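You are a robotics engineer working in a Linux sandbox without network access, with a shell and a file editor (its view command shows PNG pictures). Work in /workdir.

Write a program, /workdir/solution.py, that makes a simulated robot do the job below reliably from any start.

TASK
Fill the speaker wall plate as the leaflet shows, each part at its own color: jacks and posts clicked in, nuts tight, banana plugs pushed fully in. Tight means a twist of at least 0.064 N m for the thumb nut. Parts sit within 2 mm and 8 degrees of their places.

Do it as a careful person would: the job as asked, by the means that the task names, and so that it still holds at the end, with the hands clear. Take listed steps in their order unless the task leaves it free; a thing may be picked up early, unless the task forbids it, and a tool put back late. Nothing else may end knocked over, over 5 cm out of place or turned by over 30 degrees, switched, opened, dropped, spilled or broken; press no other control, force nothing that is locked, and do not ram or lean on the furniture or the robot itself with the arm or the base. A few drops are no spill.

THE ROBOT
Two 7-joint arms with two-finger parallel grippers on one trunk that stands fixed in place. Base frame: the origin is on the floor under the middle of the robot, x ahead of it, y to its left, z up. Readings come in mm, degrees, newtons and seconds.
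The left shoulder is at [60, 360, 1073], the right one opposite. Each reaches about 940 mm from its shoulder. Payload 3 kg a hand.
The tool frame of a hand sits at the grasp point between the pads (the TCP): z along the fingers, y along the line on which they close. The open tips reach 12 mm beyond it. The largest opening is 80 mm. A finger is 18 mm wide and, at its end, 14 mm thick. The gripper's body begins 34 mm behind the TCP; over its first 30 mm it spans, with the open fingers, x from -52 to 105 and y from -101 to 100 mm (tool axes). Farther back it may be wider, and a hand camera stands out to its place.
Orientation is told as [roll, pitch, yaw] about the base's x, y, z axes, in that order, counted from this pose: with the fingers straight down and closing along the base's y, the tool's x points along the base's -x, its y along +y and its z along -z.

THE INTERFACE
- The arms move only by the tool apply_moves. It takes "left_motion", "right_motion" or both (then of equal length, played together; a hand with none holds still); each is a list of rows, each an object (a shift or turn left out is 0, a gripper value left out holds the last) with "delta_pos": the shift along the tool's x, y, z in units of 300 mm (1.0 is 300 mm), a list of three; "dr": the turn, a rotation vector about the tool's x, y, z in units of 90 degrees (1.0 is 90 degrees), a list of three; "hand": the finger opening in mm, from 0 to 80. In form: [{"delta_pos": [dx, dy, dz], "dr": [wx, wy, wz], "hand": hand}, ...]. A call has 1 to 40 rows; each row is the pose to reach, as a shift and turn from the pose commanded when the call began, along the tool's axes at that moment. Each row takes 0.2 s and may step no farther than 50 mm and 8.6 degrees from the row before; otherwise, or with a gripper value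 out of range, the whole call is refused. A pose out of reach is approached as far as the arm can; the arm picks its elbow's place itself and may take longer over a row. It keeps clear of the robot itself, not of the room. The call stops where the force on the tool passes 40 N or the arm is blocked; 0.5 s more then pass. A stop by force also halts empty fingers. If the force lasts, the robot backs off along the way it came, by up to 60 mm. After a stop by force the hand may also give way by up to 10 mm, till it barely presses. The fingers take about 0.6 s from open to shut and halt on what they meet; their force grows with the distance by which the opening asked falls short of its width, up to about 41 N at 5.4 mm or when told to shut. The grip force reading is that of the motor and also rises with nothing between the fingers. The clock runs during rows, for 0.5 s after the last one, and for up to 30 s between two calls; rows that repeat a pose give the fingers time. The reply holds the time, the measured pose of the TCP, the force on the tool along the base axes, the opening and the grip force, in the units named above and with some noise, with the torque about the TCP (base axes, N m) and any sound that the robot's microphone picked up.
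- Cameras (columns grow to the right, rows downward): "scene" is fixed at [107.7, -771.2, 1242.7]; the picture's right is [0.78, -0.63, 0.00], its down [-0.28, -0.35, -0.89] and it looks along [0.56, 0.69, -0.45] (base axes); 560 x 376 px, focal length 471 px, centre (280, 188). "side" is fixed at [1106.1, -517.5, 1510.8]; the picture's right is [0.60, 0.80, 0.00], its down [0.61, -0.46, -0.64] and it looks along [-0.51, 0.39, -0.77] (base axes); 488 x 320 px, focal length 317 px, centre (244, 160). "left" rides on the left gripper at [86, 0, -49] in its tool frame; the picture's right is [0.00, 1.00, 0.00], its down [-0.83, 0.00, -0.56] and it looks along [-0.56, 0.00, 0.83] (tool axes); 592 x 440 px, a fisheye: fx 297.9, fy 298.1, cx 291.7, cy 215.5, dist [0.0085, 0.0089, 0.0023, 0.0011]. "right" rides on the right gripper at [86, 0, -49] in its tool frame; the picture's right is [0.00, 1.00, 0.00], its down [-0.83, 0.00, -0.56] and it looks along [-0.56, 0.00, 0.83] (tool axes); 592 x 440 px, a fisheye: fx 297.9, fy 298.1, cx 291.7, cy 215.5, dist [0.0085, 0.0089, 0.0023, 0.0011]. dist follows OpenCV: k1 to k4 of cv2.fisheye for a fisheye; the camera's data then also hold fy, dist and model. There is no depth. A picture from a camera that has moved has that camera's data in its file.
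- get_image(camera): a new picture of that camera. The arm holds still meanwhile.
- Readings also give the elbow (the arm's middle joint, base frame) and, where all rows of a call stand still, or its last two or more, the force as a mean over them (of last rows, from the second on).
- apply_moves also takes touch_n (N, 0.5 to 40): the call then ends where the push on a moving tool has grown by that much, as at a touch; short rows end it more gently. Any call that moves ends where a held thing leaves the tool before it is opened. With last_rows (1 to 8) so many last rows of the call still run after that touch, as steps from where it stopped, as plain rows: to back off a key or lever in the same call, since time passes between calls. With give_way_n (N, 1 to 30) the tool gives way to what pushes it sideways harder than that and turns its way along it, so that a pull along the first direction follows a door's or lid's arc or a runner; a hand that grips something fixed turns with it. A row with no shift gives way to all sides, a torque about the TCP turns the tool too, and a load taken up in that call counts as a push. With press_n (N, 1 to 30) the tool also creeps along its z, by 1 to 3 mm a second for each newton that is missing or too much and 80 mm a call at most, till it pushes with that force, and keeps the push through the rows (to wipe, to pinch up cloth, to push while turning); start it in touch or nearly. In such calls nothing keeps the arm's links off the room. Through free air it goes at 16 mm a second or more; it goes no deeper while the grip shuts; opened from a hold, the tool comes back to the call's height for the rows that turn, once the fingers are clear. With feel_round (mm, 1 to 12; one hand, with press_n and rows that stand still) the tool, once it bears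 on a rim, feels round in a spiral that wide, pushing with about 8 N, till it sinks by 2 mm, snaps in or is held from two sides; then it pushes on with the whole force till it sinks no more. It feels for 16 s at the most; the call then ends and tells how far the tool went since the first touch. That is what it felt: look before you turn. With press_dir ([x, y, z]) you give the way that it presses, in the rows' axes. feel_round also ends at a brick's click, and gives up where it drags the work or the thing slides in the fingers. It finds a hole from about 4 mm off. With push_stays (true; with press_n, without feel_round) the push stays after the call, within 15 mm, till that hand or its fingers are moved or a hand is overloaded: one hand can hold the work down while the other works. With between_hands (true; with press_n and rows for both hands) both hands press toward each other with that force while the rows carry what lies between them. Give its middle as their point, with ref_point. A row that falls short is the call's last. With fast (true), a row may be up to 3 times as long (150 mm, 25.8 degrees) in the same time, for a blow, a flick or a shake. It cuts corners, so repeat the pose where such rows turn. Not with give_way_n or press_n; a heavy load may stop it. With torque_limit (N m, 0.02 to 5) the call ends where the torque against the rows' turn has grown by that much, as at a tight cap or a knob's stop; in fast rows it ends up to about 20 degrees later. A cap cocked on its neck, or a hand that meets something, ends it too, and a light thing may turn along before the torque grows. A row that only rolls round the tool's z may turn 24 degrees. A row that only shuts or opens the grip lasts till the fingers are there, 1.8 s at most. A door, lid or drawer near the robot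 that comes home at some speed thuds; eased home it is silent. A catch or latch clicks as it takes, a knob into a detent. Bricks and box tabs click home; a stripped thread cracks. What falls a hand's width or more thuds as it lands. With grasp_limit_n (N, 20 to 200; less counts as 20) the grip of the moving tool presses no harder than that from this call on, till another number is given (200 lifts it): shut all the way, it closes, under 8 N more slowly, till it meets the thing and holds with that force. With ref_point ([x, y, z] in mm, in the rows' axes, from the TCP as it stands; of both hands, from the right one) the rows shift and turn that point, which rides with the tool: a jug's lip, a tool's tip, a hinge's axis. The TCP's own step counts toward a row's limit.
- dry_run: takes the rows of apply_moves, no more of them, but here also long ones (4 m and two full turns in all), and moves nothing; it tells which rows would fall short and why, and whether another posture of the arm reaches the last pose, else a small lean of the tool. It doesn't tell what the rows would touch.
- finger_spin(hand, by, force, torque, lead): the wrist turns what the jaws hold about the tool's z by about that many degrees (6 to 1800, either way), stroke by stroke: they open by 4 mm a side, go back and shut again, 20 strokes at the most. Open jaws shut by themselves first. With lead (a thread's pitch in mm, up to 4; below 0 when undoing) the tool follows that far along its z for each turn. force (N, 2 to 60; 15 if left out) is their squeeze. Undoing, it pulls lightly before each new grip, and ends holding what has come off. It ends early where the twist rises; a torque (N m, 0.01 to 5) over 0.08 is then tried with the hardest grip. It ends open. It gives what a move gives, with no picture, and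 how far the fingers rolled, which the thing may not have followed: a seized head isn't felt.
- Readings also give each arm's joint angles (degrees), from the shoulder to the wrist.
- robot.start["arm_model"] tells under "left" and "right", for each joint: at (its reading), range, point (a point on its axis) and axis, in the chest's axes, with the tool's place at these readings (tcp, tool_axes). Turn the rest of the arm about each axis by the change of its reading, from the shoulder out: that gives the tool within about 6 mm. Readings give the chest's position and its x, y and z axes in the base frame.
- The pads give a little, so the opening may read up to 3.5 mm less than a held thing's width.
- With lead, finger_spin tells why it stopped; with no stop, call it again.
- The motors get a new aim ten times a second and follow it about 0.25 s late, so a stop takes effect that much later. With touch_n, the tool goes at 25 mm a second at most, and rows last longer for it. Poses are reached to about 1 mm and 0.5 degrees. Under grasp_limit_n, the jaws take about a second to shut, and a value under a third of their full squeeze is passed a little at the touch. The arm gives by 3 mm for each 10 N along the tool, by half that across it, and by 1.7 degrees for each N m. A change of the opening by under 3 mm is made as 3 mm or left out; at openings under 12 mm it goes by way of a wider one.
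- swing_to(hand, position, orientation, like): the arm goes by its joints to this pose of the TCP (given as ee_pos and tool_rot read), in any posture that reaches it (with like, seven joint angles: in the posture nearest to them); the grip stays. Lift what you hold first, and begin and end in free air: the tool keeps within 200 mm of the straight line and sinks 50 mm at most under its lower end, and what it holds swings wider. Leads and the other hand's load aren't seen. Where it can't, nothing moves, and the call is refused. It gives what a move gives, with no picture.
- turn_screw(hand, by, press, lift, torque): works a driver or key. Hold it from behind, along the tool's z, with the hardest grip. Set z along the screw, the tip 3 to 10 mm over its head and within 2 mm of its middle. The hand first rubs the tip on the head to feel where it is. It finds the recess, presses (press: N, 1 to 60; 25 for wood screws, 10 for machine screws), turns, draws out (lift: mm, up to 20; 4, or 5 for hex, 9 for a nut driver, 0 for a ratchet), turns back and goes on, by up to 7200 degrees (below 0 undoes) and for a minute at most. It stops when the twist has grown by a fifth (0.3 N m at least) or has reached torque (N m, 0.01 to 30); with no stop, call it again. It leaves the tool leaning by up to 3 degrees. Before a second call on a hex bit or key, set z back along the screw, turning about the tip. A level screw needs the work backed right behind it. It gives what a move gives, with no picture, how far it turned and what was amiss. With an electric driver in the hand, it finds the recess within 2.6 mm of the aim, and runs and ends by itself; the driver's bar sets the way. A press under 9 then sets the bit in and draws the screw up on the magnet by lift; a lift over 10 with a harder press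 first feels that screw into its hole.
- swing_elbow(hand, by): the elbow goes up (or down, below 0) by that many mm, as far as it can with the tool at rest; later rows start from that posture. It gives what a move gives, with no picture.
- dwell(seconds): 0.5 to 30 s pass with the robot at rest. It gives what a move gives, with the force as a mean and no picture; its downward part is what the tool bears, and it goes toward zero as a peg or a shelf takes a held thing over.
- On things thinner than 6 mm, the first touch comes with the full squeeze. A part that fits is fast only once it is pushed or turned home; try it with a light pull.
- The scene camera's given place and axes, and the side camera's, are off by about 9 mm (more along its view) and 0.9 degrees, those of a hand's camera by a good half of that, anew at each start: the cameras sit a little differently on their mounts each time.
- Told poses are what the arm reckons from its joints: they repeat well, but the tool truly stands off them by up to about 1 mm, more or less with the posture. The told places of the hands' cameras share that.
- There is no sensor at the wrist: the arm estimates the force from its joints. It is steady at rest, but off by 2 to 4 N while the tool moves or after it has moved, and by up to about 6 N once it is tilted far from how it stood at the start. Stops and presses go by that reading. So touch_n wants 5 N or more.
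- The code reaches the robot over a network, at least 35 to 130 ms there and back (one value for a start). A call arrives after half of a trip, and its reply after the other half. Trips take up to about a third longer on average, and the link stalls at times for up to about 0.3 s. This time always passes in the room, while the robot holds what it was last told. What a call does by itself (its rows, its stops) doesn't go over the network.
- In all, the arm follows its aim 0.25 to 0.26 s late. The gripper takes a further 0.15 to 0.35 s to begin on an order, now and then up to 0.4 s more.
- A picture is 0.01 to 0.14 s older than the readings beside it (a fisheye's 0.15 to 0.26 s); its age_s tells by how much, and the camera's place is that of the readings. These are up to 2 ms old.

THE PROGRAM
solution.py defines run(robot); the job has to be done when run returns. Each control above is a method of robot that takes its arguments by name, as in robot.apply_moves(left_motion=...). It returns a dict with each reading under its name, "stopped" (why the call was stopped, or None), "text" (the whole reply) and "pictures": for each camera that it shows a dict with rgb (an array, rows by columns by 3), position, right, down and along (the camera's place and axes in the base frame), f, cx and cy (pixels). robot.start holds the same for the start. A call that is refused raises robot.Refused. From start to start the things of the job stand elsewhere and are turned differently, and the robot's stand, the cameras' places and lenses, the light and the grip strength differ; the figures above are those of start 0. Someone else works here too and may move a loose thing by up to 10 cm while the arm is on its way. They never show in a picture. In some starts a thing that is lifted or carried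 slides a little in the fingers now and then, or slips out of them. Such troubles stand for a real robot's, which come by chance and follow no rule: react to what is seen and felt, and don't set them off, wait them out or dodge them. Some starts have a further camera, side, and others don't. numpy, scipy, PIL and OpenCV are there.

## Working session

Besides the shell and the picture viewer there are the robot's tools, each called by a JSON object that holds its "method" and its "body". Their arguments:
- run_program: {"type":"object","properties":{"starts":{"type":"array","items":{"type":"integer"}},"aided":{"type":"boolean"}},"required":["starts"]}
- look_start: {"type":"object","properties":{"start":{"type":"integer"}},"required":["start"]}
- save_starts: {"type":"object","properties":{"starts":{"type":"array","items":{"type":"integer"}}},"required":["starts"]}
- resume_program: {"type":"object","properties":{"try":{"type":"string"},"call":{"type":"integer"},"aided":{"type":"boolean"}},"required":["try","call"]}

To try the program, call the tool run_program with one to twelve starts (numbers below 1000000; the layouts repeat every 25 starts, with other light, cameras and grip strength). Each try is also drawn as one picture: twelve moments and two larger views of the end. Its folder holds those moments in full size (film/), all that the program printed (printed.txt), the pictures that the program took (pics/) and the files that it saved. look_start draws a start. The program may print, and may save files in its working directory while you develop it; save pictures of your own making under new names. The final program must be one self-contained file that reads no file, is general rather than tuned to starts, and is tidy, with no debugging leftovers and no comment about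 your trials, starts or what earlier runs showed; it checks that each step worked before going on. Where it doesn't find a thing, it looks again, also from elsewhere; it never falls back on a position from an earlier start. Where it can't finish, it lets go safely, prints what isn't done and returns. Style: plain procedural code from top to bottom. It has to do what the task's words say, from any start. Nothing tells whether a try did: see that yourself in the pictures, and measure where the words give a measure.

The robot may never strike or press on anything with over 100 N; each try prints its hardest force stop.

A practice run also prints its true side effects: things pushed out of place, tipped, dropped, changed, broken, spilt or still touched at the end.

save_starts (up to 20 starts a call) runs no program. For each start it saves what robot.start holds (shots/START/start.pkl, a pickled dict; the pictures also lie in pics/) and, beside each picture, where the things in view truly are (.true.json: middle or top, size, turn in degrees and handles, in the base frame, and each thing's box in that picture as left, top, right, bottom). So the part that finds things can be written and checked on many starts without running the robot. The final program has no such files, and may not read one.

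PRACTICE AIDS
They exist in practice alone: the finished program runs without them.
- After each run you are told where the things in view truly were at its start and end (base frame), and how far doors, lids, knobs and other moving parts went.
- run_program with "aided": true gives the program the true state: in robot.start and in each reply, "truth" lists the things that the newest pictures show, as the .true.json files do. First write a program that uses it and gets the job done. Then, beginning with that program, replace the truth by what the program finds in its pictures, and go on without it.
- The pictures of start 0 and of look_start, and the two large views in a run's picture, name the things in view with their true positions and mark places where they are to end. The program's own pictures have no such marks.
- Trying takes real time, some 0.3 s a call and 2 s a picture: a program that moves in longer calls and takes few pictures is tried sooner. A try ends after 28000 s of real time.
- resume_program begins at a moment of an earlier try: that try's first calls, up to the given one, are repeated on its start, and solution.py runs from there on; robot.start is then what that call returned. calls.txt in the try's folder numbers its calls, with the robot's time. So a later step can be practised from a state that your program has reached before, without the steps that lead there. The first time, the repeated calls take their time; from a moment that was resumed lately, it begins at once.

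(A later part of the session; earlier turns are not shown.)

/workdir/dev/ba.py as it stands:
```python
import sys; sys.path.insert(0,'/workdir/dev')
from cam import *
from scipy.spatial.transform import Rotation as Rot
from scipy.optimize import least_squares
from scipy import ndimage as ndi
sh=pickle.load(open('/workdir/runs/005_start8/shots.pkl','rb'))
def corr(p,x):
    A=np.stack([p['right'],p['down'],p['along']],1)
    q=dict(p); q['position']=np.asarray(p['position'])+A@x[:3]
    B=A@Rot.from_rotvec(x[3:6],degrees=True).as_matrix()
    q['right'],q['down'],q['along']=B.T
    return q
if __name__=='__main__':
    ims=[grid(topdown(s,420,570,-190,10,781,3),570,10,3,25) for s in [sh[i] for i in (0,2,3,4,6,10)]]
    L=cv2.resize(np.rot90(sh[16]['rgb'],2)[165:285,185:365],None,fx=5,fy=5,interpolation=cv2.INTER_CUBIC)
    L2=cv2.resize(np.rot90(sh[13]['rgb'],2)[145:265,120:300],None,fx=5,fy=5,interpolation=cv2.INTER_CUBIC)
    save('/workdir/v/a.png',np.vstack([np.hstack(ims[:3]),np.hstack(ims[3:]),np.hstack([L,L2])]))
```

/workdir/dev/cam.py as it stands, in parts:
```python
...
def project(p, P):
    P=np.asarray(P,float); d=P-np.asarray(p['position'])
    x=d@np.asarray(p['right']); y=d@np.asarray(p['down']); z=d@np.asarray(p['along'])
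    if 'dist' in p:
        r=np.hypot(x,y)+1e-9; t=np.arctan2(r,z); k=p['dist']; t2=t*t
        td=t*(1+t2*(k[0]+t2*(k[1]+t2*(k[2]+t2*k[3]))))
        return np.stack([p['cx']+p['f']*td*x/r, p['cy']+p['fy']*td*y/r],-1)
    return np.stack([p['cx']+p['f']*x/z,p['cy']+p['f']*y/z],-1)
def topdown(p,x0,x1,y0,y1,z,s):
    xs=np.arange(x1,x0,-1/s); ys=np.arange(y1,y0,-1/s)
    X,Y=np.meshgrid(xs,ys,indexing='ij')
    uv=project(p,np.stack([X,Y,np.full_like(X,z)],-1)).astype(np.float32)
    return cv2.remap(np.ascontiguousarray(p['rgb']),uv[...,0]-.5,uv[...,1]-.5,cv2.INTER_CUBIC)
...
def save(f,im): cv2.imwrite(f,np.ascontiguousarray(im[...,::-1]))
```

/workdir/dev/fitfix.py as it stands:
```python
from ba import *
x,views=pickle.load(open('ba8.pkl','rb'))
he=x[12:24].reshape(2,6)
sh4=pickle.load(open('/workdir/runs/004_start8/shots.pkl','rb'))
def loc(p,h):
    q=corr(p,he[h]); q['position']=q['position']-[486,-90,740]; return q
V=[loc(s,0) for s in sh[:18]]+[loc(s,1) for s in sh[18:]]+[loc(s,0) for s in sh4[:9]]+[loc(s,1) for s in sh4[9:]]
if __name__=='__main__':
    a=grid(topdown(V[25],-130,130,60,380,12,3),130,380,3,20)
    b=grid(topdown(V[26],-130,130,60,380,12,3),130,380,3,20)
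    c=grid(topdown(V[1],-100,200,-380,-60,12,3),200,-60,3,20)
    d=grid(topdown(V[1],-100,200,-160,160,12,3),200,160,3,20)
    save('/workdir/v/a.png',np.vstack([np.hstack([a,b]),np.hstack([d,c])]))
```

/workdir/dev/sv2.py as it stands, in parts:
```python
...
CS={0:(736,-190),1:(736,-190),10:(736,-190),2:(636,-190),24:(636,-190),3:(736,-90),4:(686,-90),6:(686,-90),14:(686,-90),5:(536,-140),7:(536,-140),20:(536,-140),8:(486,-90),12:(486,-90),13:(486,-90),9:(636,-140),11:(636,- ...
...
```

```bash
cd /workdir; cat dev/cam.py; cat dev/edgefit.py; cat dev/ba2.py; cat dev/fitparts.py
```

```text
import numpy as np, cv2, json, pickle
def project(p, P):
    P=np.asarray(P,float); d=P-np.asarray(p['position'])
    x=d@np.asarray(p['right']); y=d@np.asarray(p['down']); z=d@np.asarray(p['along'])
    if 'dist' in p:
        r=np.hypot(x,y)+1e-9; t=np.arctan2(r,z); k=p['dist']; t2=t*t
        td=t*(1+t2*(k[0]+t2*(k[1]+t2*(k[2]+t2*k[3]))))
        return np.stack([p['cx']+p['f']*td*x/r, p['cy']+p['fy']*td*y/r],-1)
    return np.stack([p['cx']+p['f']*x/z,p['cy']+p['f']*y/z],-1)
def topdown(p,x0,x1,y0,y1,z,s):
    xs=np.arange(x1,x0,-1/s); ys=np.arange(y1,y0,-1/s)
    X,Y=np.meshgrid(xs,ys,indexing='ij')
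    uv=project(p,np.stack([X,Y,np.full_like(X,z)],-1)).astype(np.float32)
    return cv2.remap(np.ascontiguousarray(p['rgb']),uv[...,0]-.5,uv[...,1]-.5,cv2.INTER_CUBIC)
def grid(im,x1,y1,s,step=50,ox=0,oy=0):
    im=im.copy()
    for x in range(int(x1//step*step),-2000,-step):
        r=int((x1-x)*s)
        if r>=im.shape[0]:break
        im[r,::4]=(255,255,0); cv2.putText(im,str(x),(2,r-2),0,.4,(255,255,0))
    for y in range(int(y1//step*step),-2000,-step):
        c=int((y1-y)*s)
        if c>=im.shape[1]:break
        im[::4,c]=(255,255,0); cv2.putText(im,str(y),(c+2,12),0,.4,(255,255,0))
    return im
def save(f,im): cv2.imwrite(f,np.ascontiguousarray(im[...,::-1]))
from fitfix import *
np.set_printoptions(precision=2,suppress=True,linewidth=170)
# primitives: ('box',c,h) ('cyl',c(x,y),z0,z1,r) ('ring',c,z,r) ('rect',c,z,hx,hy)
def edges(shape,eye,n=8):
    P=[];T=[]
    k=np.linspace(-.85,.85,n)
    for s in shape:
        if s[0]=='box':
            c,h=np.array(s[1],float),np.array(s[2],float)
            for a in range(3):
                b,d=(a+1)%3,(a+2)%3
                for i in(-1,1):
                    for j in(-1,1):
                        q=np.zeros((n,3));q[:,a]=k*h[a];q[:,b]=i*h[b];q[:,d]=j*h[d]
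                        P.append(q+c);T.append(np.tile(np.eye(3)[a],(n,1)))
        elif s[0]=='rect':
            _,c,z,hx,hy=s
            for i in(-1,1):
                P.append(np.c_[c[0]+k*hx,np.full(n,c[1]+i*hy),np.full(n,z)]);T.append(np.tile([1,0,0],(n,1)))
                P.append(np.c_[np.full(n,c[0]+i*hx),c[1]+k*hy,np.full(n,z)]);T.append(np.tile([0,1,0],(n,1)))
        else:
            c=s[1]; r=s[-1]; t=np.arange(3*n)*2*np.pi/(3*n)
            for z in s[2:-1]:
                P.append(np.c_[c[0]+r*np.cos(t),c[1]+r*np.sin(t),np.full(3*n,z)]);T.append(np.c_[-np.sin(t),np.cos(t),0*t])
            if s[0]=='cyl':
                e=eye[:2]-c; a=np.arctan2(e[1],e[0]); b=np.arccos(min(1,r/np.hypot(*e)))
                for i in(-1,1):
                    P.append(np.c_[np.full(n,c[0]+r*np.cos(a+i*b)),np.full(n,c[1]+r*np.sin(a+i*b)),(s[2]+s[3])/2+k*(s[3]-s[2])/2]);T.append(np.tile([0,0,1],(n,1)))
    return np.vstack(P),np.vstack(T).astype(float)
def blocked(P,eye,shape,eps=.15):
    d=eye-P; out=np.zeros(len(P),bool); d=np.where(abs(d)<1e-9,1e-9,d)
    for s in shape:
        if s[0]=='box':
            c,h=np.array(s[1]),np.array(s[2])-eps
            a=(c-h-P)/d;b=(c+h-P)/d
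            lo=np.minimum(a,b).max(1);hi=np.maximum(a,b).min(1)
        elif s[0]=='cyl':
            a=(s[2]+eps-P[:,2])/d[:,2];b=(s[3]-eps-P[:,2])/d[:,2]
            q=P[:,:2]-s[1];A=(d[:,:2]**2).sum(1);B=(q*d[:,:2]).sum(1);C=(q*q).sum(1)-(s[4]-eps)**2
            D=B*B-A*C;rt=np.sqrt(np.maximum(D,0))
            lo=np.maximum(np.minimum(a,b),(-B-rt)/A);hi=np.where(D>0,np.minimum(np.maximum(a,b),(-B+rt)/A),-1)
        else: continue
        out|=(hi>np.maximum(lo,0))&(lo<1)
    return out
def meas(p,W,T,rng):
    uv=project(p,W); tg=project(p,W+.1*T)-uv; n=np.stack([tg[:,1],-tg[:,0]],1); n/=np.linalg.norm(n,axis=1)[:,None]+1e-9
    ts=np.arange(-rng-1,rng+1.01,.25)
    if 'c' not in p:p['c']=cv2.GaussianBlur(np.sqrt(p['rgb'].astype(np.float32)*255+500),(0,0),.6)
    q=uv[:,None]+ts[None,:,None]*n[:,None]
    prof=cv2.remap(p['c'],(q[...,0]-.5).astype(np.float32),(q[...,1]-.5).astype(np.float32),cv2.INTER_CUBIC)
    d=np.linalg.norm(ndi.gaussian_filter1d(prof,2,axis=1,order=1,mode='nearest')*4,axis=2)
    k=(d*np.exp(-.5*(ts/rng)**2)).argmax(1); i=np.arange(len(k)); k=np.clip(k,1,len(ts)-2)
    for _ in range(3): k=np.clip(k+(d[i,k+1]>d[i,k])*1-(d[i,k-1]>d[i,k])*1,1,len(ts)-2)
    ok=(k>1)&(k<len(ts)-2)&(d[i,k]>5)&(uv[:,0]>5)&(uv[:,0]<587)&(uv[:,1]>5)&(uv[:,1]<295)
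    off=ts[k]+.25*np.clip(.5*(d[i,k-1]-d[i,k+1])/(d[i,k-1]-2*d[i,k]+d[i,k+1]-1e-9),-1,1)
    return uv+off[:,None]*n,n,ok
def fit(f,x,vs,occ=[],rngs=(6,5,4,3,2,2),n=8,show=None,prior=.05,zoom=4):
    x=np.array(x,float); x0=x.copy()
    for rng in rngs:
        sh,p,R=f(x); ob=[]
        for v in vs:
            e=(v['position']-p)@R; P,T=edges(sh,e,n); W=P@R.T+p
            vis=~blocked(P,e,sh)&~blocked(W,v['position'],occ)
            u,nn,ok=meas(v,W,T@R.T,rng); ob.append((u,nn,ok&vis,vis))
        def res(x):
            sh,p,R=f(x);o=[(x-x0)*prior]
            for v,(u,nn,ok,_) in zip(vs,ob):
                P,_=edges(sh,(v['position']-p)@R,n); o.append(((project(v,P@R.T+p)-u)*nn).sum(1)[ok])
            return np.concatenate(o)
        r=least_squares(res,x,loss='cauchy',f_scale=rng/4); x=r.x
    ims=[]
    sh,p,R=f(x)
    for v,o in zip(vs,ob):
        P,_=edges(sh,(v['position']-p)@R,n); uv=project(v,P@R.T+p)[o[3]]
        c=(uv.min(0)+uv.max(0))/2; s=min(6,300/(np.ptp(uv,axis=0).max()+10))
        M=np.array([[s,0,150-s*(c[0]-.5)],[0,s,150-s*(c[1]-.5)]])
        im=cv2.warpAffine((255*(v['rgb']/255.)**.75).astype(np.uint8),M,(300,300),flags=cv2.INTER_CUBIC)
        for q in uv: cv2.circle(im,tuple(np.round((q-c)*s+150).astype(int)),1,(255,255,0),-1)
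        ims.append(im[::-1,::-1])
    return x,ims
def sheet(rows,f='/workdir/v/a.png',w=6):
    ims=[i for r in rows for i in r]
    while len(ims)%w: ims.append(np.zeros_like(ims[0]))
    save(f,np.vstack([np.hstack(ims[i:i+w]) for i in range(0,len(ims),w)]))
I=np.eye(3);O=np.zeros(3)
if __name__=='__main__':
    rows=[]
    def rack(n,holes):
        def f(x):
            cx,cy,hx,hy,h,pitch=x[:6]
            s=[('box',(cx,cy,h/2),(hx,hy,h/2))]
            for k in range(n):
                c=(cx,cy+(k-(n-1)/2)*pitch)
                s.append(('ring',c,h,x[6]) if holes=='r' else ('rect',c,h,x[6],x[7]))
            return s,O,I
        return f
    vs=[V[i] for i in(24,25,26,27,41,43)]
    for nm,f,x in (('bush',rack(4,'r'),[-86,250,16,94,10,46,7.5]),('post',rack(4,'r'),[-11,250,16,94,22,46,4.4]),('jack',rack(3,'s'),[60,230,18,72,15,46,9,8])):
        x,im=fit(f,x,vs,rngs=(8,6,5,4,3,2,2),n=12);print(nm,x);rows.append(im[:3])
    vs=[V[i] for i in(1,8,11,38,39,40)]
    x,im=fit(lambda x:([('box',(x[0],x[1],x[4]/2),(x[2],x[3],x[4]/2))],O,I),[24,-250,16,94,22],vs,rngs=(8,6,5,4,3,2,2),n=12);print('plug',x);rows.append(im[3:])
    def cradle(x):
        s=[('box',(0,0,x[2]/2),(x[0],x[1],x[2]/2)),('box',(0,0,44.5-x[9]/2),(x[7],x[8],x[9]/2))]
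        for i in(-1,1): s.append(('box',(0,i*(x[4]+x[5])/2,(x[2]+x[6])/2),(x[3],(x[5]-x[4])/2,(x[6]-x[2])/2)))
        for i in(-1,0,1): s.append(('rect',(33*i,0),44.5,x[10],x[11]))
        for i in(-1,1):
            for j in(-1,1): s.append(('ring',(24*i,52*j),44.5,x[12]))
        return s,O,I
    x,im=fit(cradle,[65,113,10,65,68,97,40,57,81,4,8.4,7.6,7.3],[V[i] for i in(1,6,8,10,11,38,0,2,3,4,5,9)],rngs=(8,6,5,4,3,2,2),n=12);print('cradle',x);rows.append(im[:6])
    sheet(rows)
from ba import *
def model(g):
    a,b,r1,r2,c,d,e,f=g
    P=[];N=[]
    t=np.arange(24)*np.pi/12; u=np.stack([np.cos(t),np.sin(t)],1)
    for sx in(-1,1):
        for sy in(-1,1):
            for r,s in((r1,-1),(r2,1)):
                P.append([sx*a,sy*b]+u*r);N.append(u*s)
    for x in(-c,0,c):
        for sy in(-1,1):
            for s in(-1,1):
                for k in np.linspace(-.7,.7,6): P.append([[x+k*e,sy*d+s*f]]);N.append([[0,s]])
                for k in (-.4,0,.4): P.append([[x+s*e,sy*d+k*f]]);N.append([[s,0]])
    P=np.vstack(P);N=np.vstack(N)
    return np.c_[P,np.zeros(len(P))],np.c_[N,np.zeros(len(P))]
def world(P,w,pt=True):
    return P@Rot.from_euler('z',w[3],degrees=True).as_matrix().T+(w[:3] if pt else 0)
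def measure(p,P,N,rng):
    uv=project(p,P); t3=np.cross(N,[0,0,1]); tg=project(p,P+.1*t3)-uv; n=np.stack([tg[:,1],-tg[:,0]],1); n/=np.linalg.norm(n,axis=1)[:,None]
    n*=np.sign(((project(p,P+.1*N)-uv)*n).sum(1))[:,None]
    ts=np.arange(-rng,rng+.01,.25)
    g=p.setdefault('g',cv2.GaussianBlur(p['rgb'].min(2).astype(np.float32),(0,0),.7))
    q=uv[:,None]+ts[None,:,None]*n[:,None]
    prof=cv2.remap(g,(q[...,0]-.5).astype(np.float32),(q[...,1]-.5).astype(np.float32),cv2.INTER_CUBIC)
    d=ndi.gaussian_filter1d(prof,2,axis=1,order=1,mode='nearest')*4
    k=d.argmax(1); ok=(k>0)&(k<len(ts)-1)&(d.max(1)>8); k=np.clip(k,1,len(ts)-2); i=np.arange(len(k))
    off=ts[k]+.25*.5*(d[i,k-1]-d[i,k+1])/(d[i,k-1]-2*d[i,k]+d[i,k+1]-1e-9)
    return uv+off[:,None]*n,n,ok
g0=np.array([25.5,56,13,15,35.5,17.3,7.5,3.1])
w0=np.array([487,-85,782,0.])
views=[(0,i) for i in range(12)]+[(1,i) for i in range(18,24)]
he=np.zeros((2,6)); pv=np.zeros((len(views),6))
# coarse: shift by template match
P,N=model(g0)
obs=[]
for k,(h,i) in enumerate(views):
    p=sh[i]; best=None
    gi=cv2.GaussianBlur(p['rgb'].min(2).astype(np.float32),(0,0),1.5)
    for dx in np.arange(-14,14.1,1):
        for dy in np.arange(-14,14.1,1):
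            W=world(P,w0+[dx,dy,0,0])
            a=project(p,W+1.5*N).astype(np.float32);b=project(p,W-1*N).astype(np.float32)
            s=(cv2.remap(gi,a[None,:,0],a[None,:,1],1)-cv2.remap(gi,b[None,:,0],b[None,:,1],1)).mean()
            if best is None or s>best[0]:best=(s,dx,dy)
    x=np.zeros(6); w=w0+[best[1],best[2],0,0]
    for rng in(6,4,3,2,2):
        u,n,ok=measure(corr(p,x),world(P,w),N,rng)
        r=least_squares(lambda x:((project(corr(p,x),world(P,w))-u)*n).sum(1)[ok],x,loss='cauchy',f_scale=.7); x=r.x
    obs.append((u,n,ok)); print(i,ok.sum(),np.std(r.fun).round(2),end='; ')
def res(x,free):
    g=x[:8];w=x[8:12];he=x[12:24].reshape(2,6);pv=x[24:].reshape(-1,6) if free else np.zeros((len(views),6))
    W=world(model(g)[0],w);o=[]
    for k,(h,i) in enumerate(views):
        u,n,ok=obs[k]
        o.append(((project(corr(corr(sh[i],he[h]),pv[k]),W)-u)*n).sum(1)[ok])
    if free:o.append((pv/[.3,.3,.3,.07,.07,.07]).ravel()*.5)
    return np.concatenate(o)
x=np.r_[g0,w0,np.zeros(12)]
r=least_squares(res,x,args=(0,),loss='soft_l1',f_scale=.5)
np.set_printoptions(precision=2,suppress=True,linewidth=150)
print('\nrigid',r.x[:8],r.x[8:12],r.x[12:24],np.std(r.fun))
r=least_squares(res,np.r_[r.x,pv.ravel()],args=(1,),loss='soft_l1',f_scale=.5)
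print('free',r.x[:8],r.x[8:12],r.x[12:24],np.std(r.fun));print(r.x[24:].reshape(-1,6))
pickle.dump((r.x,views),open('/workdir/dev/ba8.pkl','wb'))
from edgefit import *
FIX=[('box',(-86.5,250,4.5),(16,95,4.5)),('box',(-11.5,250,10),(16,95,10)),('box',(62.3,230,6),(18,74,6)),('box',(24,-250,10),(16,95,10)),('box',(0,0,5),(62,115,5)),('box',(0,0,19),(62,98,19)),('box',(0,0,41),(53,81,3.5))]
def E(*a): return Rot.from_euler('xyz',a,degrees=True).as_matrix()
rows=[]
def near(p,k=6):
    o=[]
    for i,v in enumerate(V):
        uv=project(v,np.array(p,float)); d=np.linalg.norm(v['position']-p)
        if 30<uv[0]<560 and 20<uv[1]<285 and not blocked(np.array([p],float),v['position'],FIX)[0]:o.append((d,i))
    return [V[i] for d,i in sorted(o)[:k]]
def lying(yaw,pitch,roll): return E(0,0,yaw)@E(0,90-pitch,0)@E(0,0,roll)
def post(x):
    return [('cyl',(0,0),-x[6],0,x[7]),('cyl',(0,0),0,x[8],x[9]),('cyl',(0,0),x[8],x[10],x[11])],x[:3],lying(x[3],x[4],0)
for p,yaw in(([-72,139,8.5],19),([14,219,8.5],74),([15,317,8.5],86),([-45,350,8.5],190)):
    x,im=fit(post,p+[yaw,0,0,21,3.2,8,8.5,24,4],near(p),FIX);print('post',x);rows.append(im[:3])
def bush(x): return [('cyl',(0,0),0,x[3],x[4]),('cyl',(0,0),x[3],x[5],x[6]),('ring',(0,0),x[5],x[7])],np.array([x[0],x[1],0]),I
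for p in([133,133,7],[197,277,7]):
    x,im=fit(bush,p+[7,6.5,14,10.5,3.7],near(p),FIX);print('bush',x);rows.append(im[:3])
def nut(x): return [('cyl',(0,0),0,x[3],x[4]),('ring',(0,0),x[3],x[5])],np.array([x[0],x[1],0]),I
for p in([-35,-281,8],[-44,-352,8]):
    x,im=fit(nut,p+[17,8.5,3.5],near(p),FIX);print('nut',x);rows.append(im[:3])
def plug(x): return [('cyl',(0,0),20,x[3],x[4]),('cyl',(0,0),x[3],x[5],x[6])],np.array([x[0],x[1],0]),I
for p in([24,-227,40],[24,-273,40]):
    x,im=fit(plug,p+[25,5,52,6.2],near(p),FIX);print('plug',x);rows.append(im[:3])
def jack(x):
    s=[('box',(0,0,-x[6]/2),(x[7],x[8],x[6]/2)),('box',(0,0,x[9]/2),(x[10],x[11],x[9]/2)),('cyl',(0,0),x[9],x[12],x[13])]
    return s,x[:3],lying(x[3],x[4],x[5])
for p,yaw in(([97,211,10],0),([135,291,10],65)):
    x,im=fit(jack,p+[yaw,7,0,20,8,8,8,10,10,14,3],near(p),FIX,rngs=(12,10,8,8,6,5,4,3,2,2));print('jack',x);rows.append(im[:6])
def jack2(x):
    s=[('box',(0,0,x[3]/2),(x[4],x[5],x[3]/2)),('box',(0,0,(x[3]+x[6])/2),(x[7],x[8],(x[6]-x[3])/2))]
    return s,np.array([x[0],x[1],0]),E(0,0,x[2])
p=[79,108,20]
x,im=fit(jack2,p[:2]+[-18,20,8,7.2,28,10.5,9.5],near(p),FIX,rngs=(12,10,8,8,6,5,4,3,2,2));print('jack',x);rows.append(im[:6])
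sheet(rows)
```

View /workdir/start0/pics/000_scene.png

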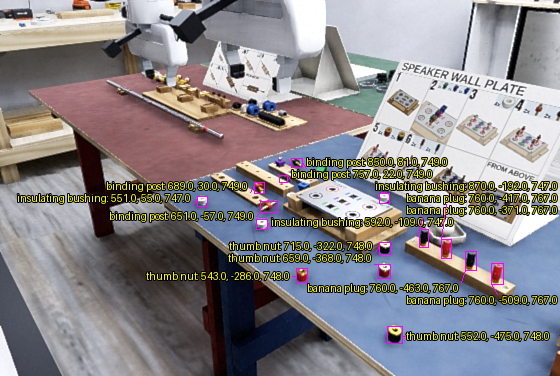

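```bash
cd /workdir; cat dev/e17.py; cat dev/sv.py dev/sv2.py dev/ba.py dev/fitk.py; ls runs/020_start0; ls shots/0/pics; python3 -c "
import json
t=json.load(open('shots/0/pics/000_scene.true.json'))
t=t.get('things',t) if isinstance(t,dict) else t
for k in t: print(k)
"
```

```text
CAM=np.array([86.,0,-49]); LOOK=np.array([-.56,0,.83]); LOOK/=np.linalg.norm(LOOK)
def view(h,target,dist,yaw,pitch):
    R=rot([0,0,yaw]) @ Rot.from_rotvec([0,pitch,0],degrees=True).as_matrix()
    aim=R@Rot.from_rotvec([0,8,0],degrees=True).apply(LOOK)
    p=np.array(target,float)-dist*aim-R@CAM
    go(h,p,R,turn=8.5,step=49,hold=1); shot(h)
def run(robot):
    init(robot); L,R='left','right'
    T=robot.start['truth']; T=T['things'] if isinstance(T,dict) else T
    p=max([t['centre'] for t in T if t['name']=='banana plug'],key=lambda c:c[1])
    C=np.array([p[0]-24,p[1]+181,740.]); print('C',C,time.time(),file=S.f)
    pickle.dump({k:v for k,v in robot.start.items()},open('start.pkl','wb'))
    go(L,[420,330,1020],rot([0,0,0]))
    for yaw,pitch,d in((0,0,230),(70,10,200),(-70,10,200),(0,25,170)): view(R,C+[0,0,44],d,yaw,pitch)
    for t in([-90,-260,0],[70,-260,0]): view(R,C+t,270,0,15)
    go(R,[400,-380,1020],rot([0,0,0]))
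    for yaw,pitch,d in((0,0,230),(-70,10,200),(-120,10,200),(-40,20,170)): view(L,C+[0,0,44],d,yaw,pitch)
    for t in([-110,230,0],[0,230,0],[110,230,0]): view(L,C+t,250,0,15)
    print(time.time(),file=S.f,flush=True)
import sys; sys.path.insert(0,'/workdir/dev')
from cam import *
d=sys.argv[1]; idx=[int(i) for i in sys.argv[2].split(',')]
w=int(sys.argv[3]) if len(sys.argv)>3 else 3
sc=float(sys.argv[4]) if len(sys.argv)>4 else 1
sh=pickle.load(open(d+'/shots.pkl','rb'))
ims=[]
for i in idx:
    im=sh[i]['rgb']
    if 'dist' in sh[i]: im=np.ascontiguousarray(np.rot90(im,2))
    else: im=cv2.resize(im,(592,440))
    im=cv2.resize(im,None,fx=sc,fy=sc,interpolation=cv2.INTER_CUBIC)
    cv2.putText(im,str(i),(5,20),0,.7,(255,255,0),2)
    ims.append(im)
while len(ims)%w: ims.append(ims[0]*0)
save('/workdir/v/a.png',np.vstack([np.hstack(ims[i:i+w]) for i in range(0,len(ims),w)]))
import sys; sys.path.insert(0,'/workdir/dev')
from cam import *
CS={0:(736,-190),1:(736,-190),10:(736,-190),2:(636,-190),24:(636,-190),3:(736,-90),4:(686,-90),6:(686,-90),14:(686,-90),5:(536,-140),7:(536,-140),20:(536,-140),8:(486,-90),12:(486,-90),13:(486,-90),9:(636,-140),11:(636,-240),15:(736,-40),16:(686,-190),19:(686,-190),22:(686,-190),23:(686,-190),17:(586,-90),18:(486,-190),21:(636,-90)}
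if __name__=='__main__':
    ims=[]
    for s in (0,3,5,8,9,11,13,15,17,18,20,21):
        sh=pickle.load(open(f'/workdir/runs/020_start{s}/shots.pkl','rb')); C=CS[s]
        im=topdown(sh[12],C[0]-60,C[0]+220,C[1]+70,C[1]+370,752,1.5); cv2.putText(im,str(s),(5,20),0,.7,(255,255,0),2); ims.append(im)
    save('/workdir/v/a.png',np.vstack([np.hstack(ims[i:i+4]) for i in range(0,12,4)]))
import sys; sys.path.insert(0,'/workdir/dev')
from cam import *
from scipy.spatial.transform import Rotation as Rot
from scipy.optimize import least_squares
from scipy import ndimage as ndi
sh=pickle.load(open('/workdir/runs/005_start8/shots.pkl','rb'))
def corr(p,x):
    A=np.stack([p['right'],p['down'],p['along']],1)
    q=dict(p); q['position']=np.asarray(p['position'])+A@x[:3]
    B=A@Rot.from_rotvec(x[3:6],degrees=True).as_matrix()
    q['right'],q['down'],q['along']=B.T
    return q
if __name__=='__main__':
    ims=[grid(topdown(s,420,570,-190,10,781,3),570,10,3,25) for s in [sh[i] for i in (0,2,3,4,6,10)]]
    L=cv2.resize(np.rot90(sh[16]['rgb'],2)[165:285,185:365],None,fx=5,fy=5,interpolation=cv2.INTER_CUBIC)
    L2=cv2.resize(np.rot90(sh[13]['rgb'],2)[145:265,120:300],None,fx=5,fy=5,interpolation=cv2.INTER_CUBIC)
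    save('/workdir/v/a.png',np.vstack([np.hstack(ims[:3]),np.hstack(ims[3:]),np.hstack([L,L2])]))
import pickle,numpy as np
from scipy.spatial.transform import Rotation as Rot
from scipy.optimize import least_squares
np.set_printoptions(precision=2,suppress=True,linewidth=200)
DOWN=np.diag([-1.,1.,-1.])
def rot(rpy): return Rot.from_euler('xyz',rpy,degrees=True).as_matrix()@DOWN
def fk(m,q):
    R=np.eye(3);t=np.zeros(3);A=[];P=[]
    for i,a in enumerate(q):
        ax=R@m['axis'][i];p=R@m['point'][i]+t;A.append(ax);P.append(p)
        r=Rot.from_rotvec(ax*(a-m['at'][i]),degrees=True).as_matrix();R=r@R;t=r@(t-p)+p
    tcp=R@m['tcp']+t
    return tcp,np.vstack([np.cross(A,tcp-np.array(P)).T/1000,np.array(A).T])
am=pickle.load(open('runs/031_start9/arm.pkl','rb'))
S=[]
for s in (17,20,13,9):
    am=pickle.load(open(f'runs/031_start{s}/arm.pkl','rb'));D=pickle.load(open(f'runs/031_start{s}/data.pkl','rb'))
    for k in range(0,len(D),12):
        g=D[k:k+12]; h=g[0][1]; o=[]
        for tag,h,(p,R),r in g:
            tcp,J=fk(am[h],r[h+'_joint angles'])
            d=np.r_[np.array(r[h+'_ee_pos'])-p,Rot.from_matrix(rot(r[h+'_tool_rot'])@R.T).as_rotvec(degrees=True)]
            o.append((d,np.r_[r[h+'_contact_force'],r[h+'_torque']],J,p))
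        S.append((s,h,o))
        print(s,h,p,tcp+[0,0,1073]-r[h+'_ee_pos'],'d',o[4][0]-o[0][0],'W',o[4][1]-o[0][1])
pickle.dump(S,open('dev/kdata.pkl','wb'))
for d,W,J,p in S[0][2]+S[7][2]:print(d,W)
calls.txt
film
film.png
log.txt
pics
printed.txt
shots.pkl
solution.py
start.pkl
000_left.json
000_left.png
000_left.true.json
000_right.json
000_right.png
000_right.true.json
000_scene.json
000_scene.png
000_scene.true.json
000_side.json
000_side.png
000_side.true.json
{'name': 'insulating bushing', 'centre': [592.0, -109.0, 747.0], 'size': [21.0, 21.0, 14.0], 'yaw': -105.0, 'tilt': 0, 'foot_top_z': [740.0, 754.0], 'box': [256, 219, 267, 229]}
{'name': 'banana plug', 'centre': [760.0, -463.0, 767.0], 'size': [13.0, 13.0, 51.0], 'yaw': -90.0, 'tilt': 0, 'foot_top_z': [741.0, 792.0], 'box': [465, 251, 476, 270]}
{'name': 'insulating bushing', 'centre': [716.0, -58.0, 747.0], 'size': [21.0, 21.0, 14.0], 'yaw': -85.0, 'tilt': 0, 'foot_top_z': [740.0, 754.0]}
{'name': 'banana plug', 'centre': [760.0, -371.0, 767.0], 'size': [13.0, 13.0, 51.0], 'yaw': -90.0, 'tilt': 0, 'foot_top_z': [741.0, 792.0], 'box': [419, 229, 428, 247]}
{'name': 'insulating bushing', 'centre': [551.0, 55.0, 747.0], 'size': [21.0, 21.0, 14.0], 'yaw': -102.0, 'tilt': 0, 'foot_top_z': [740.0, 754.0], 'box': [197, 196, 207, 206]}
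{'name': 'banana plug', 'centre': [760.0, -509.0, 767.0], 'size': [13.0, 13.0, 51.0], 'yaw': -90.0, 'tilt': 0, 'foot_top_z': [741.0, 792.0], 'box': [491, 263, 503, 284]}
{'name': 'insulating bushing', 'centre': [870.0, -192.0, 747.0], 'size': [21.0, 21.0, 14.0], 'yaw': -77.0, 'tilt': 0, 'foot_top_z': [740.0, 754.0], 'box': [379, 193, 389, 203]}
{'name': 'banana plug', 'centre': [760.0, -417.0, 767.0], 'size': [13.0, 13.0, 51.0], 'yaw': -90.0, 'tilt': 0, 'foot_top_z': [741.0, 792.0], 'box': [441, 239, 451, 258]}
{'name': 'binding post', 'centre': [757.0, 22.0, 749.0], 'size': [17.0, 17.0, 45.0], 'yaw': -114.0, 'tilt': 90, 'foot_top_z': [740.0, 757.0], 'box': [279, 175, 287, 182]}
{'name': 'thumb nut', 'centre': [715.0, -322.0, 748.0], 'size': [17.0, 17.0, 17.0], 'yaw': -25.0, 'tilt': 0, 'foot_top_z': [740.0, 757.0], 'box': [379, 242, 390, 254]}
{'name': 'binding post', 'centre': [850.0, 81.0, 749.0], 'size': [17.0, 17.0, 45.0], 'yaw': -103.0, 'tilt': 90, 'foot_top_z': [740.0, 757.0], 'box': [291, 158, 302, 167]}
{'name': 'thumb nut', 'centre': [552.0, -475.0, 748.0], 'size': [17.0, 17.0, 17.0], 'yaw': -162.0, 'tilt': 0, 'foot_top_z': [740.0, 757.0], 'box': [387, 326, 402, 343]}
{'name': 'binding post', 'centre': [651.0, -57.0, 749.0], 'size': [17.0, 17.0, 45.0], 'yaw': 10.0, 'tilt': 90, 'foot_top_z': [740.0, 757.0], 'box': [260, 201, 277, 212]}
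{'name': 'thumb nut', 'centre': [543.0, -286.0, 748.0], 'size': [17.0, 17.0, 17.0], 'yaw': -111.0, 'tilt': 0, 'foot_top_z': [740.0, 757.0], 'box': [296, 268, 307, 282]}
{'name': 'binding post', 'centre': [689.0, 30.0, 749.0], 'size': [17.0, 17.0, 45.0], 'yaw': 73.0, 'tilt': 90, 'foot_top_z': [740.0, 757.0], 'box': [254, 182, 264, 193]}
{'name': 'thumb nut', 'centre': [659.0, -368.0, 748.0], 'size': [17.0, 17.0, 17.0], 'yaw': -117.0, 'tilt': 0, 'foot_top_z': [740.0, 757.0], 'box': [378, 264, 390, 278]}
```

```bash
cd /workdir; python3 dev/sv.py runs/020_start0 0,1,3,4,5,6,10,11,12 3 1
```

```text
(no output)
```

View /workdir/v/a.png

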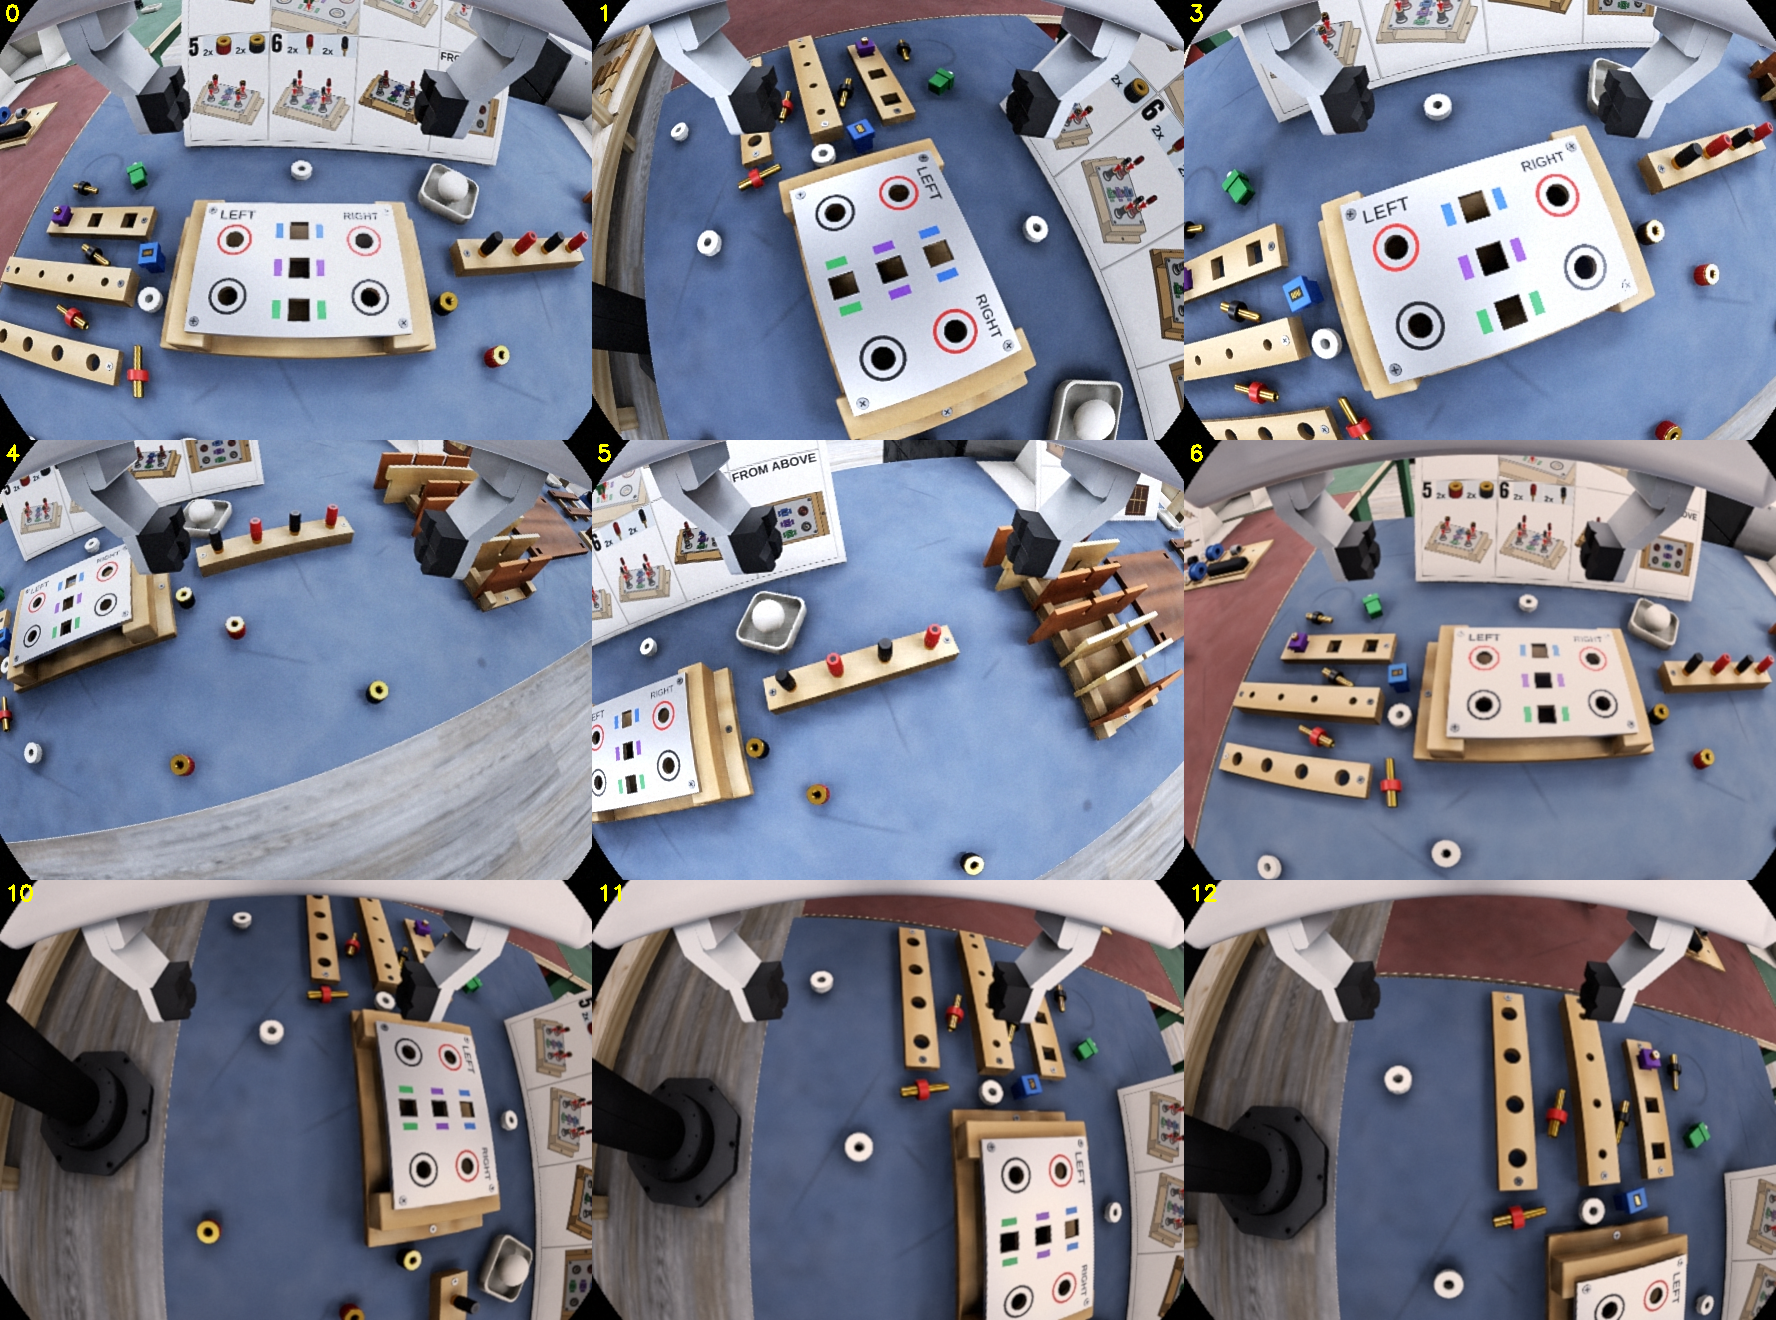

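```bash
cd /workdir; cat > dev/t2.py <<'E'
import sys; sys.path.insert(0,'/workdir/dev')
from sv2 import *
ims=[]
for s in (0,3,5,8,9,11,13,15,17,18,20,21):
    sh=pickle.load(open(f'/workdir/runs/020_start{s}/shots.pkl','rb')); C=CS[s]
    best=[]
    for i,p in enumerate(sh):
        im=topdown(p,C[0]-100,C[0]+220,C[1]+60,C[1]+370,760,1).astype(float)
        m=((im[...,2]>1.9*im[...,0]+25)&(im[...,1]>im[...,0]*1.2)).astype(np.float32)
        m=cv2.GaussianBlur(m,(0,0),6); r,c=np.unravel_index(m.argmax(),m.shape)
        P=np.array([C[0]+220-r,C[1]+370-c,760.])
        if m.max()>.5: best.append((np.linalg.norm(P-p['position']),i,P))
    best.sort(key=lambda b:b[0])
    for d,i,P in best[:2]:
        uv=project(sh[i],P); k=d/298*1; 
        M=np.array([[5,0,140-5*uv[0]],[0,5,140-5*uv[1]]])
        im=cv2.warpAffine(sh[i]['rgb'],M,(280,280),flags=cv2.INTER_CUBIC)[::-1,::-1].copy(); cv2.putText(im,f'{s}.{i}',(5,20),0,.6,(255,255,0),2); ims.append(im)
while len(ims)%6: ims.append(ims[0]*0)
save('/workdir/v/a.png',np.vstack([np.hstack(ims[i:i+6]) for i in range(0,len(ims),6)]))
E
python3 dev/t2.py; ls v; cat dev/e6.py dev/e7.py
```

```text
a.png
b.png
def run(robot):
    S.robot=robot; S.r=robot.apply_moves(right_motion=[{}]); S.shots=[]; S.n=0; S.t0=time.time(); S.f=open('log.txt','w')
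    S.cmd={h:pose(h) for h in('left','right')}
    L,R='left','right'; D=rot([0,0,0])
    H=np.array([686+24,-190-52.5,784.5])
    truth(R,H)
    go(R,S.cmd[R][0]+[0,0,-15],step=1.5,touch_n=30,tag='push'); truth(R,H)
    go(R,[711,-241.5,815],D); 
    for k in range(4): rel(R,[0,0,1.5],hold=2,tag='pull')
    truth(R,H)
    go(R,[711,-241.5,815]); go(R,S.cmd[R][0]+[0,0,-10],step=1.5,touch_n=20,tag='push');
    grip(R,26); go(R,H+[0,0,70],D,hold=1); S.cmd[R]=pose(R)[0],D; truth(R,H)
    N=np.array([512,-320,740.])
    go(R,N+[0,0,110],D,hand=30); go(R,N+[0,0,15],step=20,hold=1); grip(R,0,grasp_limit_n=20); rel(R,[0,0,90]); go(R,H+[0,0,65],hold=1)
    go(R,H+[0,0,50]); go(R,H+[0,0,28],step=2,touch_n=6,tag='touch'); truth(R,H)
    rel(R,[0,0,0],hold=2,press_n=8,feel_round=3,tag='feel'); truth(R,H)
    call('finger_spin',R,by=360,force=15,torque=.08,lead=1.0); truth(R,H)
    z=min(pose(R)[0][2],824.); go(R,[H[0],H[1],z],D)
    for k in range(5):
        call('finger_spin',R,by=360,force=15,torque=.08,lead=1.0); truth(R,H)
        if 'twist' in S.r['text']: break
    print(S.r['text'],file=S.f)
    go(R,H+[0,0,90],D,hold=1,hand=26); truth(R,H)
    G=np.array([710,-371,740.])
    go(R,G+[0,0,110],D,hand=26); go(R,G+[0,0,50],step=20,hold=1); grip(R,0,grasp_limit_n=200); rel(R,[0,0,30],step=10); rel(R,[0,0,70]); go(R,H+[0,0,95],hold=1); truth(R,H)
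    go(R,H+[0,0,50],step=2,touch_n=6,tag='touch'); truth(R,H)
    go(R,H+[0,0,40],step=2,touch_n=15,tag='touch'); truth(R,H)
    go(R,H+[0,0,40],step=2,touch_n=15,tag='touch'); truth(R,H)
    grip(R,26); rel(R,[0,0,40]); truth(R,H)
def run(robot):
    S.robot=robot; S.r=robot.apply_moves(right_motion=[{}]); S.shots=[]; S.n=0; S.t0=time.time(); S.f=open('log.txt','w')
    S.cmd={h:pose(h) for h in('left','right')}
    L,R='left','right'; D=rot([0,0,0])
    H=np.array([686+24,-190-52.5,784.5])
    P=np.array([675,83,740.])
    go(R,P+[0,0,100],D,hand=20); go(R,P+[0,0,45],step=20,hold=1); grip(R,0,grasp_limit_n=200); rel(R,[0,0,30],step=15); rel(R,[0,0,40]); go(R,H+[0,0,65],hold=1); truth(R,H)
    go(R,H+[0,0,55],hold=1); go(R,H+[0,0,20],step=2,touch_n=6,tag='touch'); truth(R,H)
    if pose(R)[0][2]>822:
        rel(R,[0,0,0],hold=2,press_n=8,feel_round=3,tag='feel'); S.cmd[R]=pose(R)[0],D; truth(R,H)
    for f in (10,15,25):
        go(R,np.r_[S.cmd[R][0][:2],800],D,step=2,touch_n=f,tag='touch'); truth(R,H)
        if 'click' in S.r['text']: break
    p=pose(R)[0]
    go(R,p+[0,0,2],D,hold=2,tag='pull'); truth(R,H); go(R,p,D,hold=1)
    grip(R,26); go(R,H+[0,0,70],D,hold=1); truth(R,H)
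    N=np.array([516,-240,740.])
    go(R,N+[0,0,110],D,hand=30); go(R,N+[0,0,15],step=20,hold=1); grip(R,0,grasp_limit_n=20); rel(R,[0,0,90]); go(R,H+[0,0,65],hold=1)
    go(R,H+[0,0,50]); go(R,H+[0,0,28],step=2,touch_n=6,tag='touch'); truth(R,H)
    if pose(R)[0][2]>824:
        rel(R,[0,0,0],hold=2,press_n=6,feel_round=2,tag='feel'); truth(R,H)
    for k in range(5):
        call('finger_spin',R,by=360,force=15,torque=.08,lead=1.0); truth(R,H)
        if 'twist' in S.r['text']: break
    go(R,H+[0,0,90],D,hold=1,hand=26); truth(R,H)
    G=np.array([710,-417,740.])
    go(R,G+[0,0,110],D,hand=26); go(R,G+[0,0,50],step=20,hold=1); grip(R,0,grasp_limit_n=200); rel(R,[0,0,30],step=10); rel(R,[0,0,70]); go(R,H+[0,0,95],hold=1)
    go(R,H+[0,0,50],step=2,touch_n=6,tag='touch'); truth(R,H)
    go(R,H+[0,0,40],step=2,touch_n=15,tag='touch'); truth(R,H)
    go(R,H+[0,0,40],step=2,touch_n=25,tag='touch'); truth(R,H)
    grip(R,26); rel(R,[0,0,40]); truth(R,H)
```

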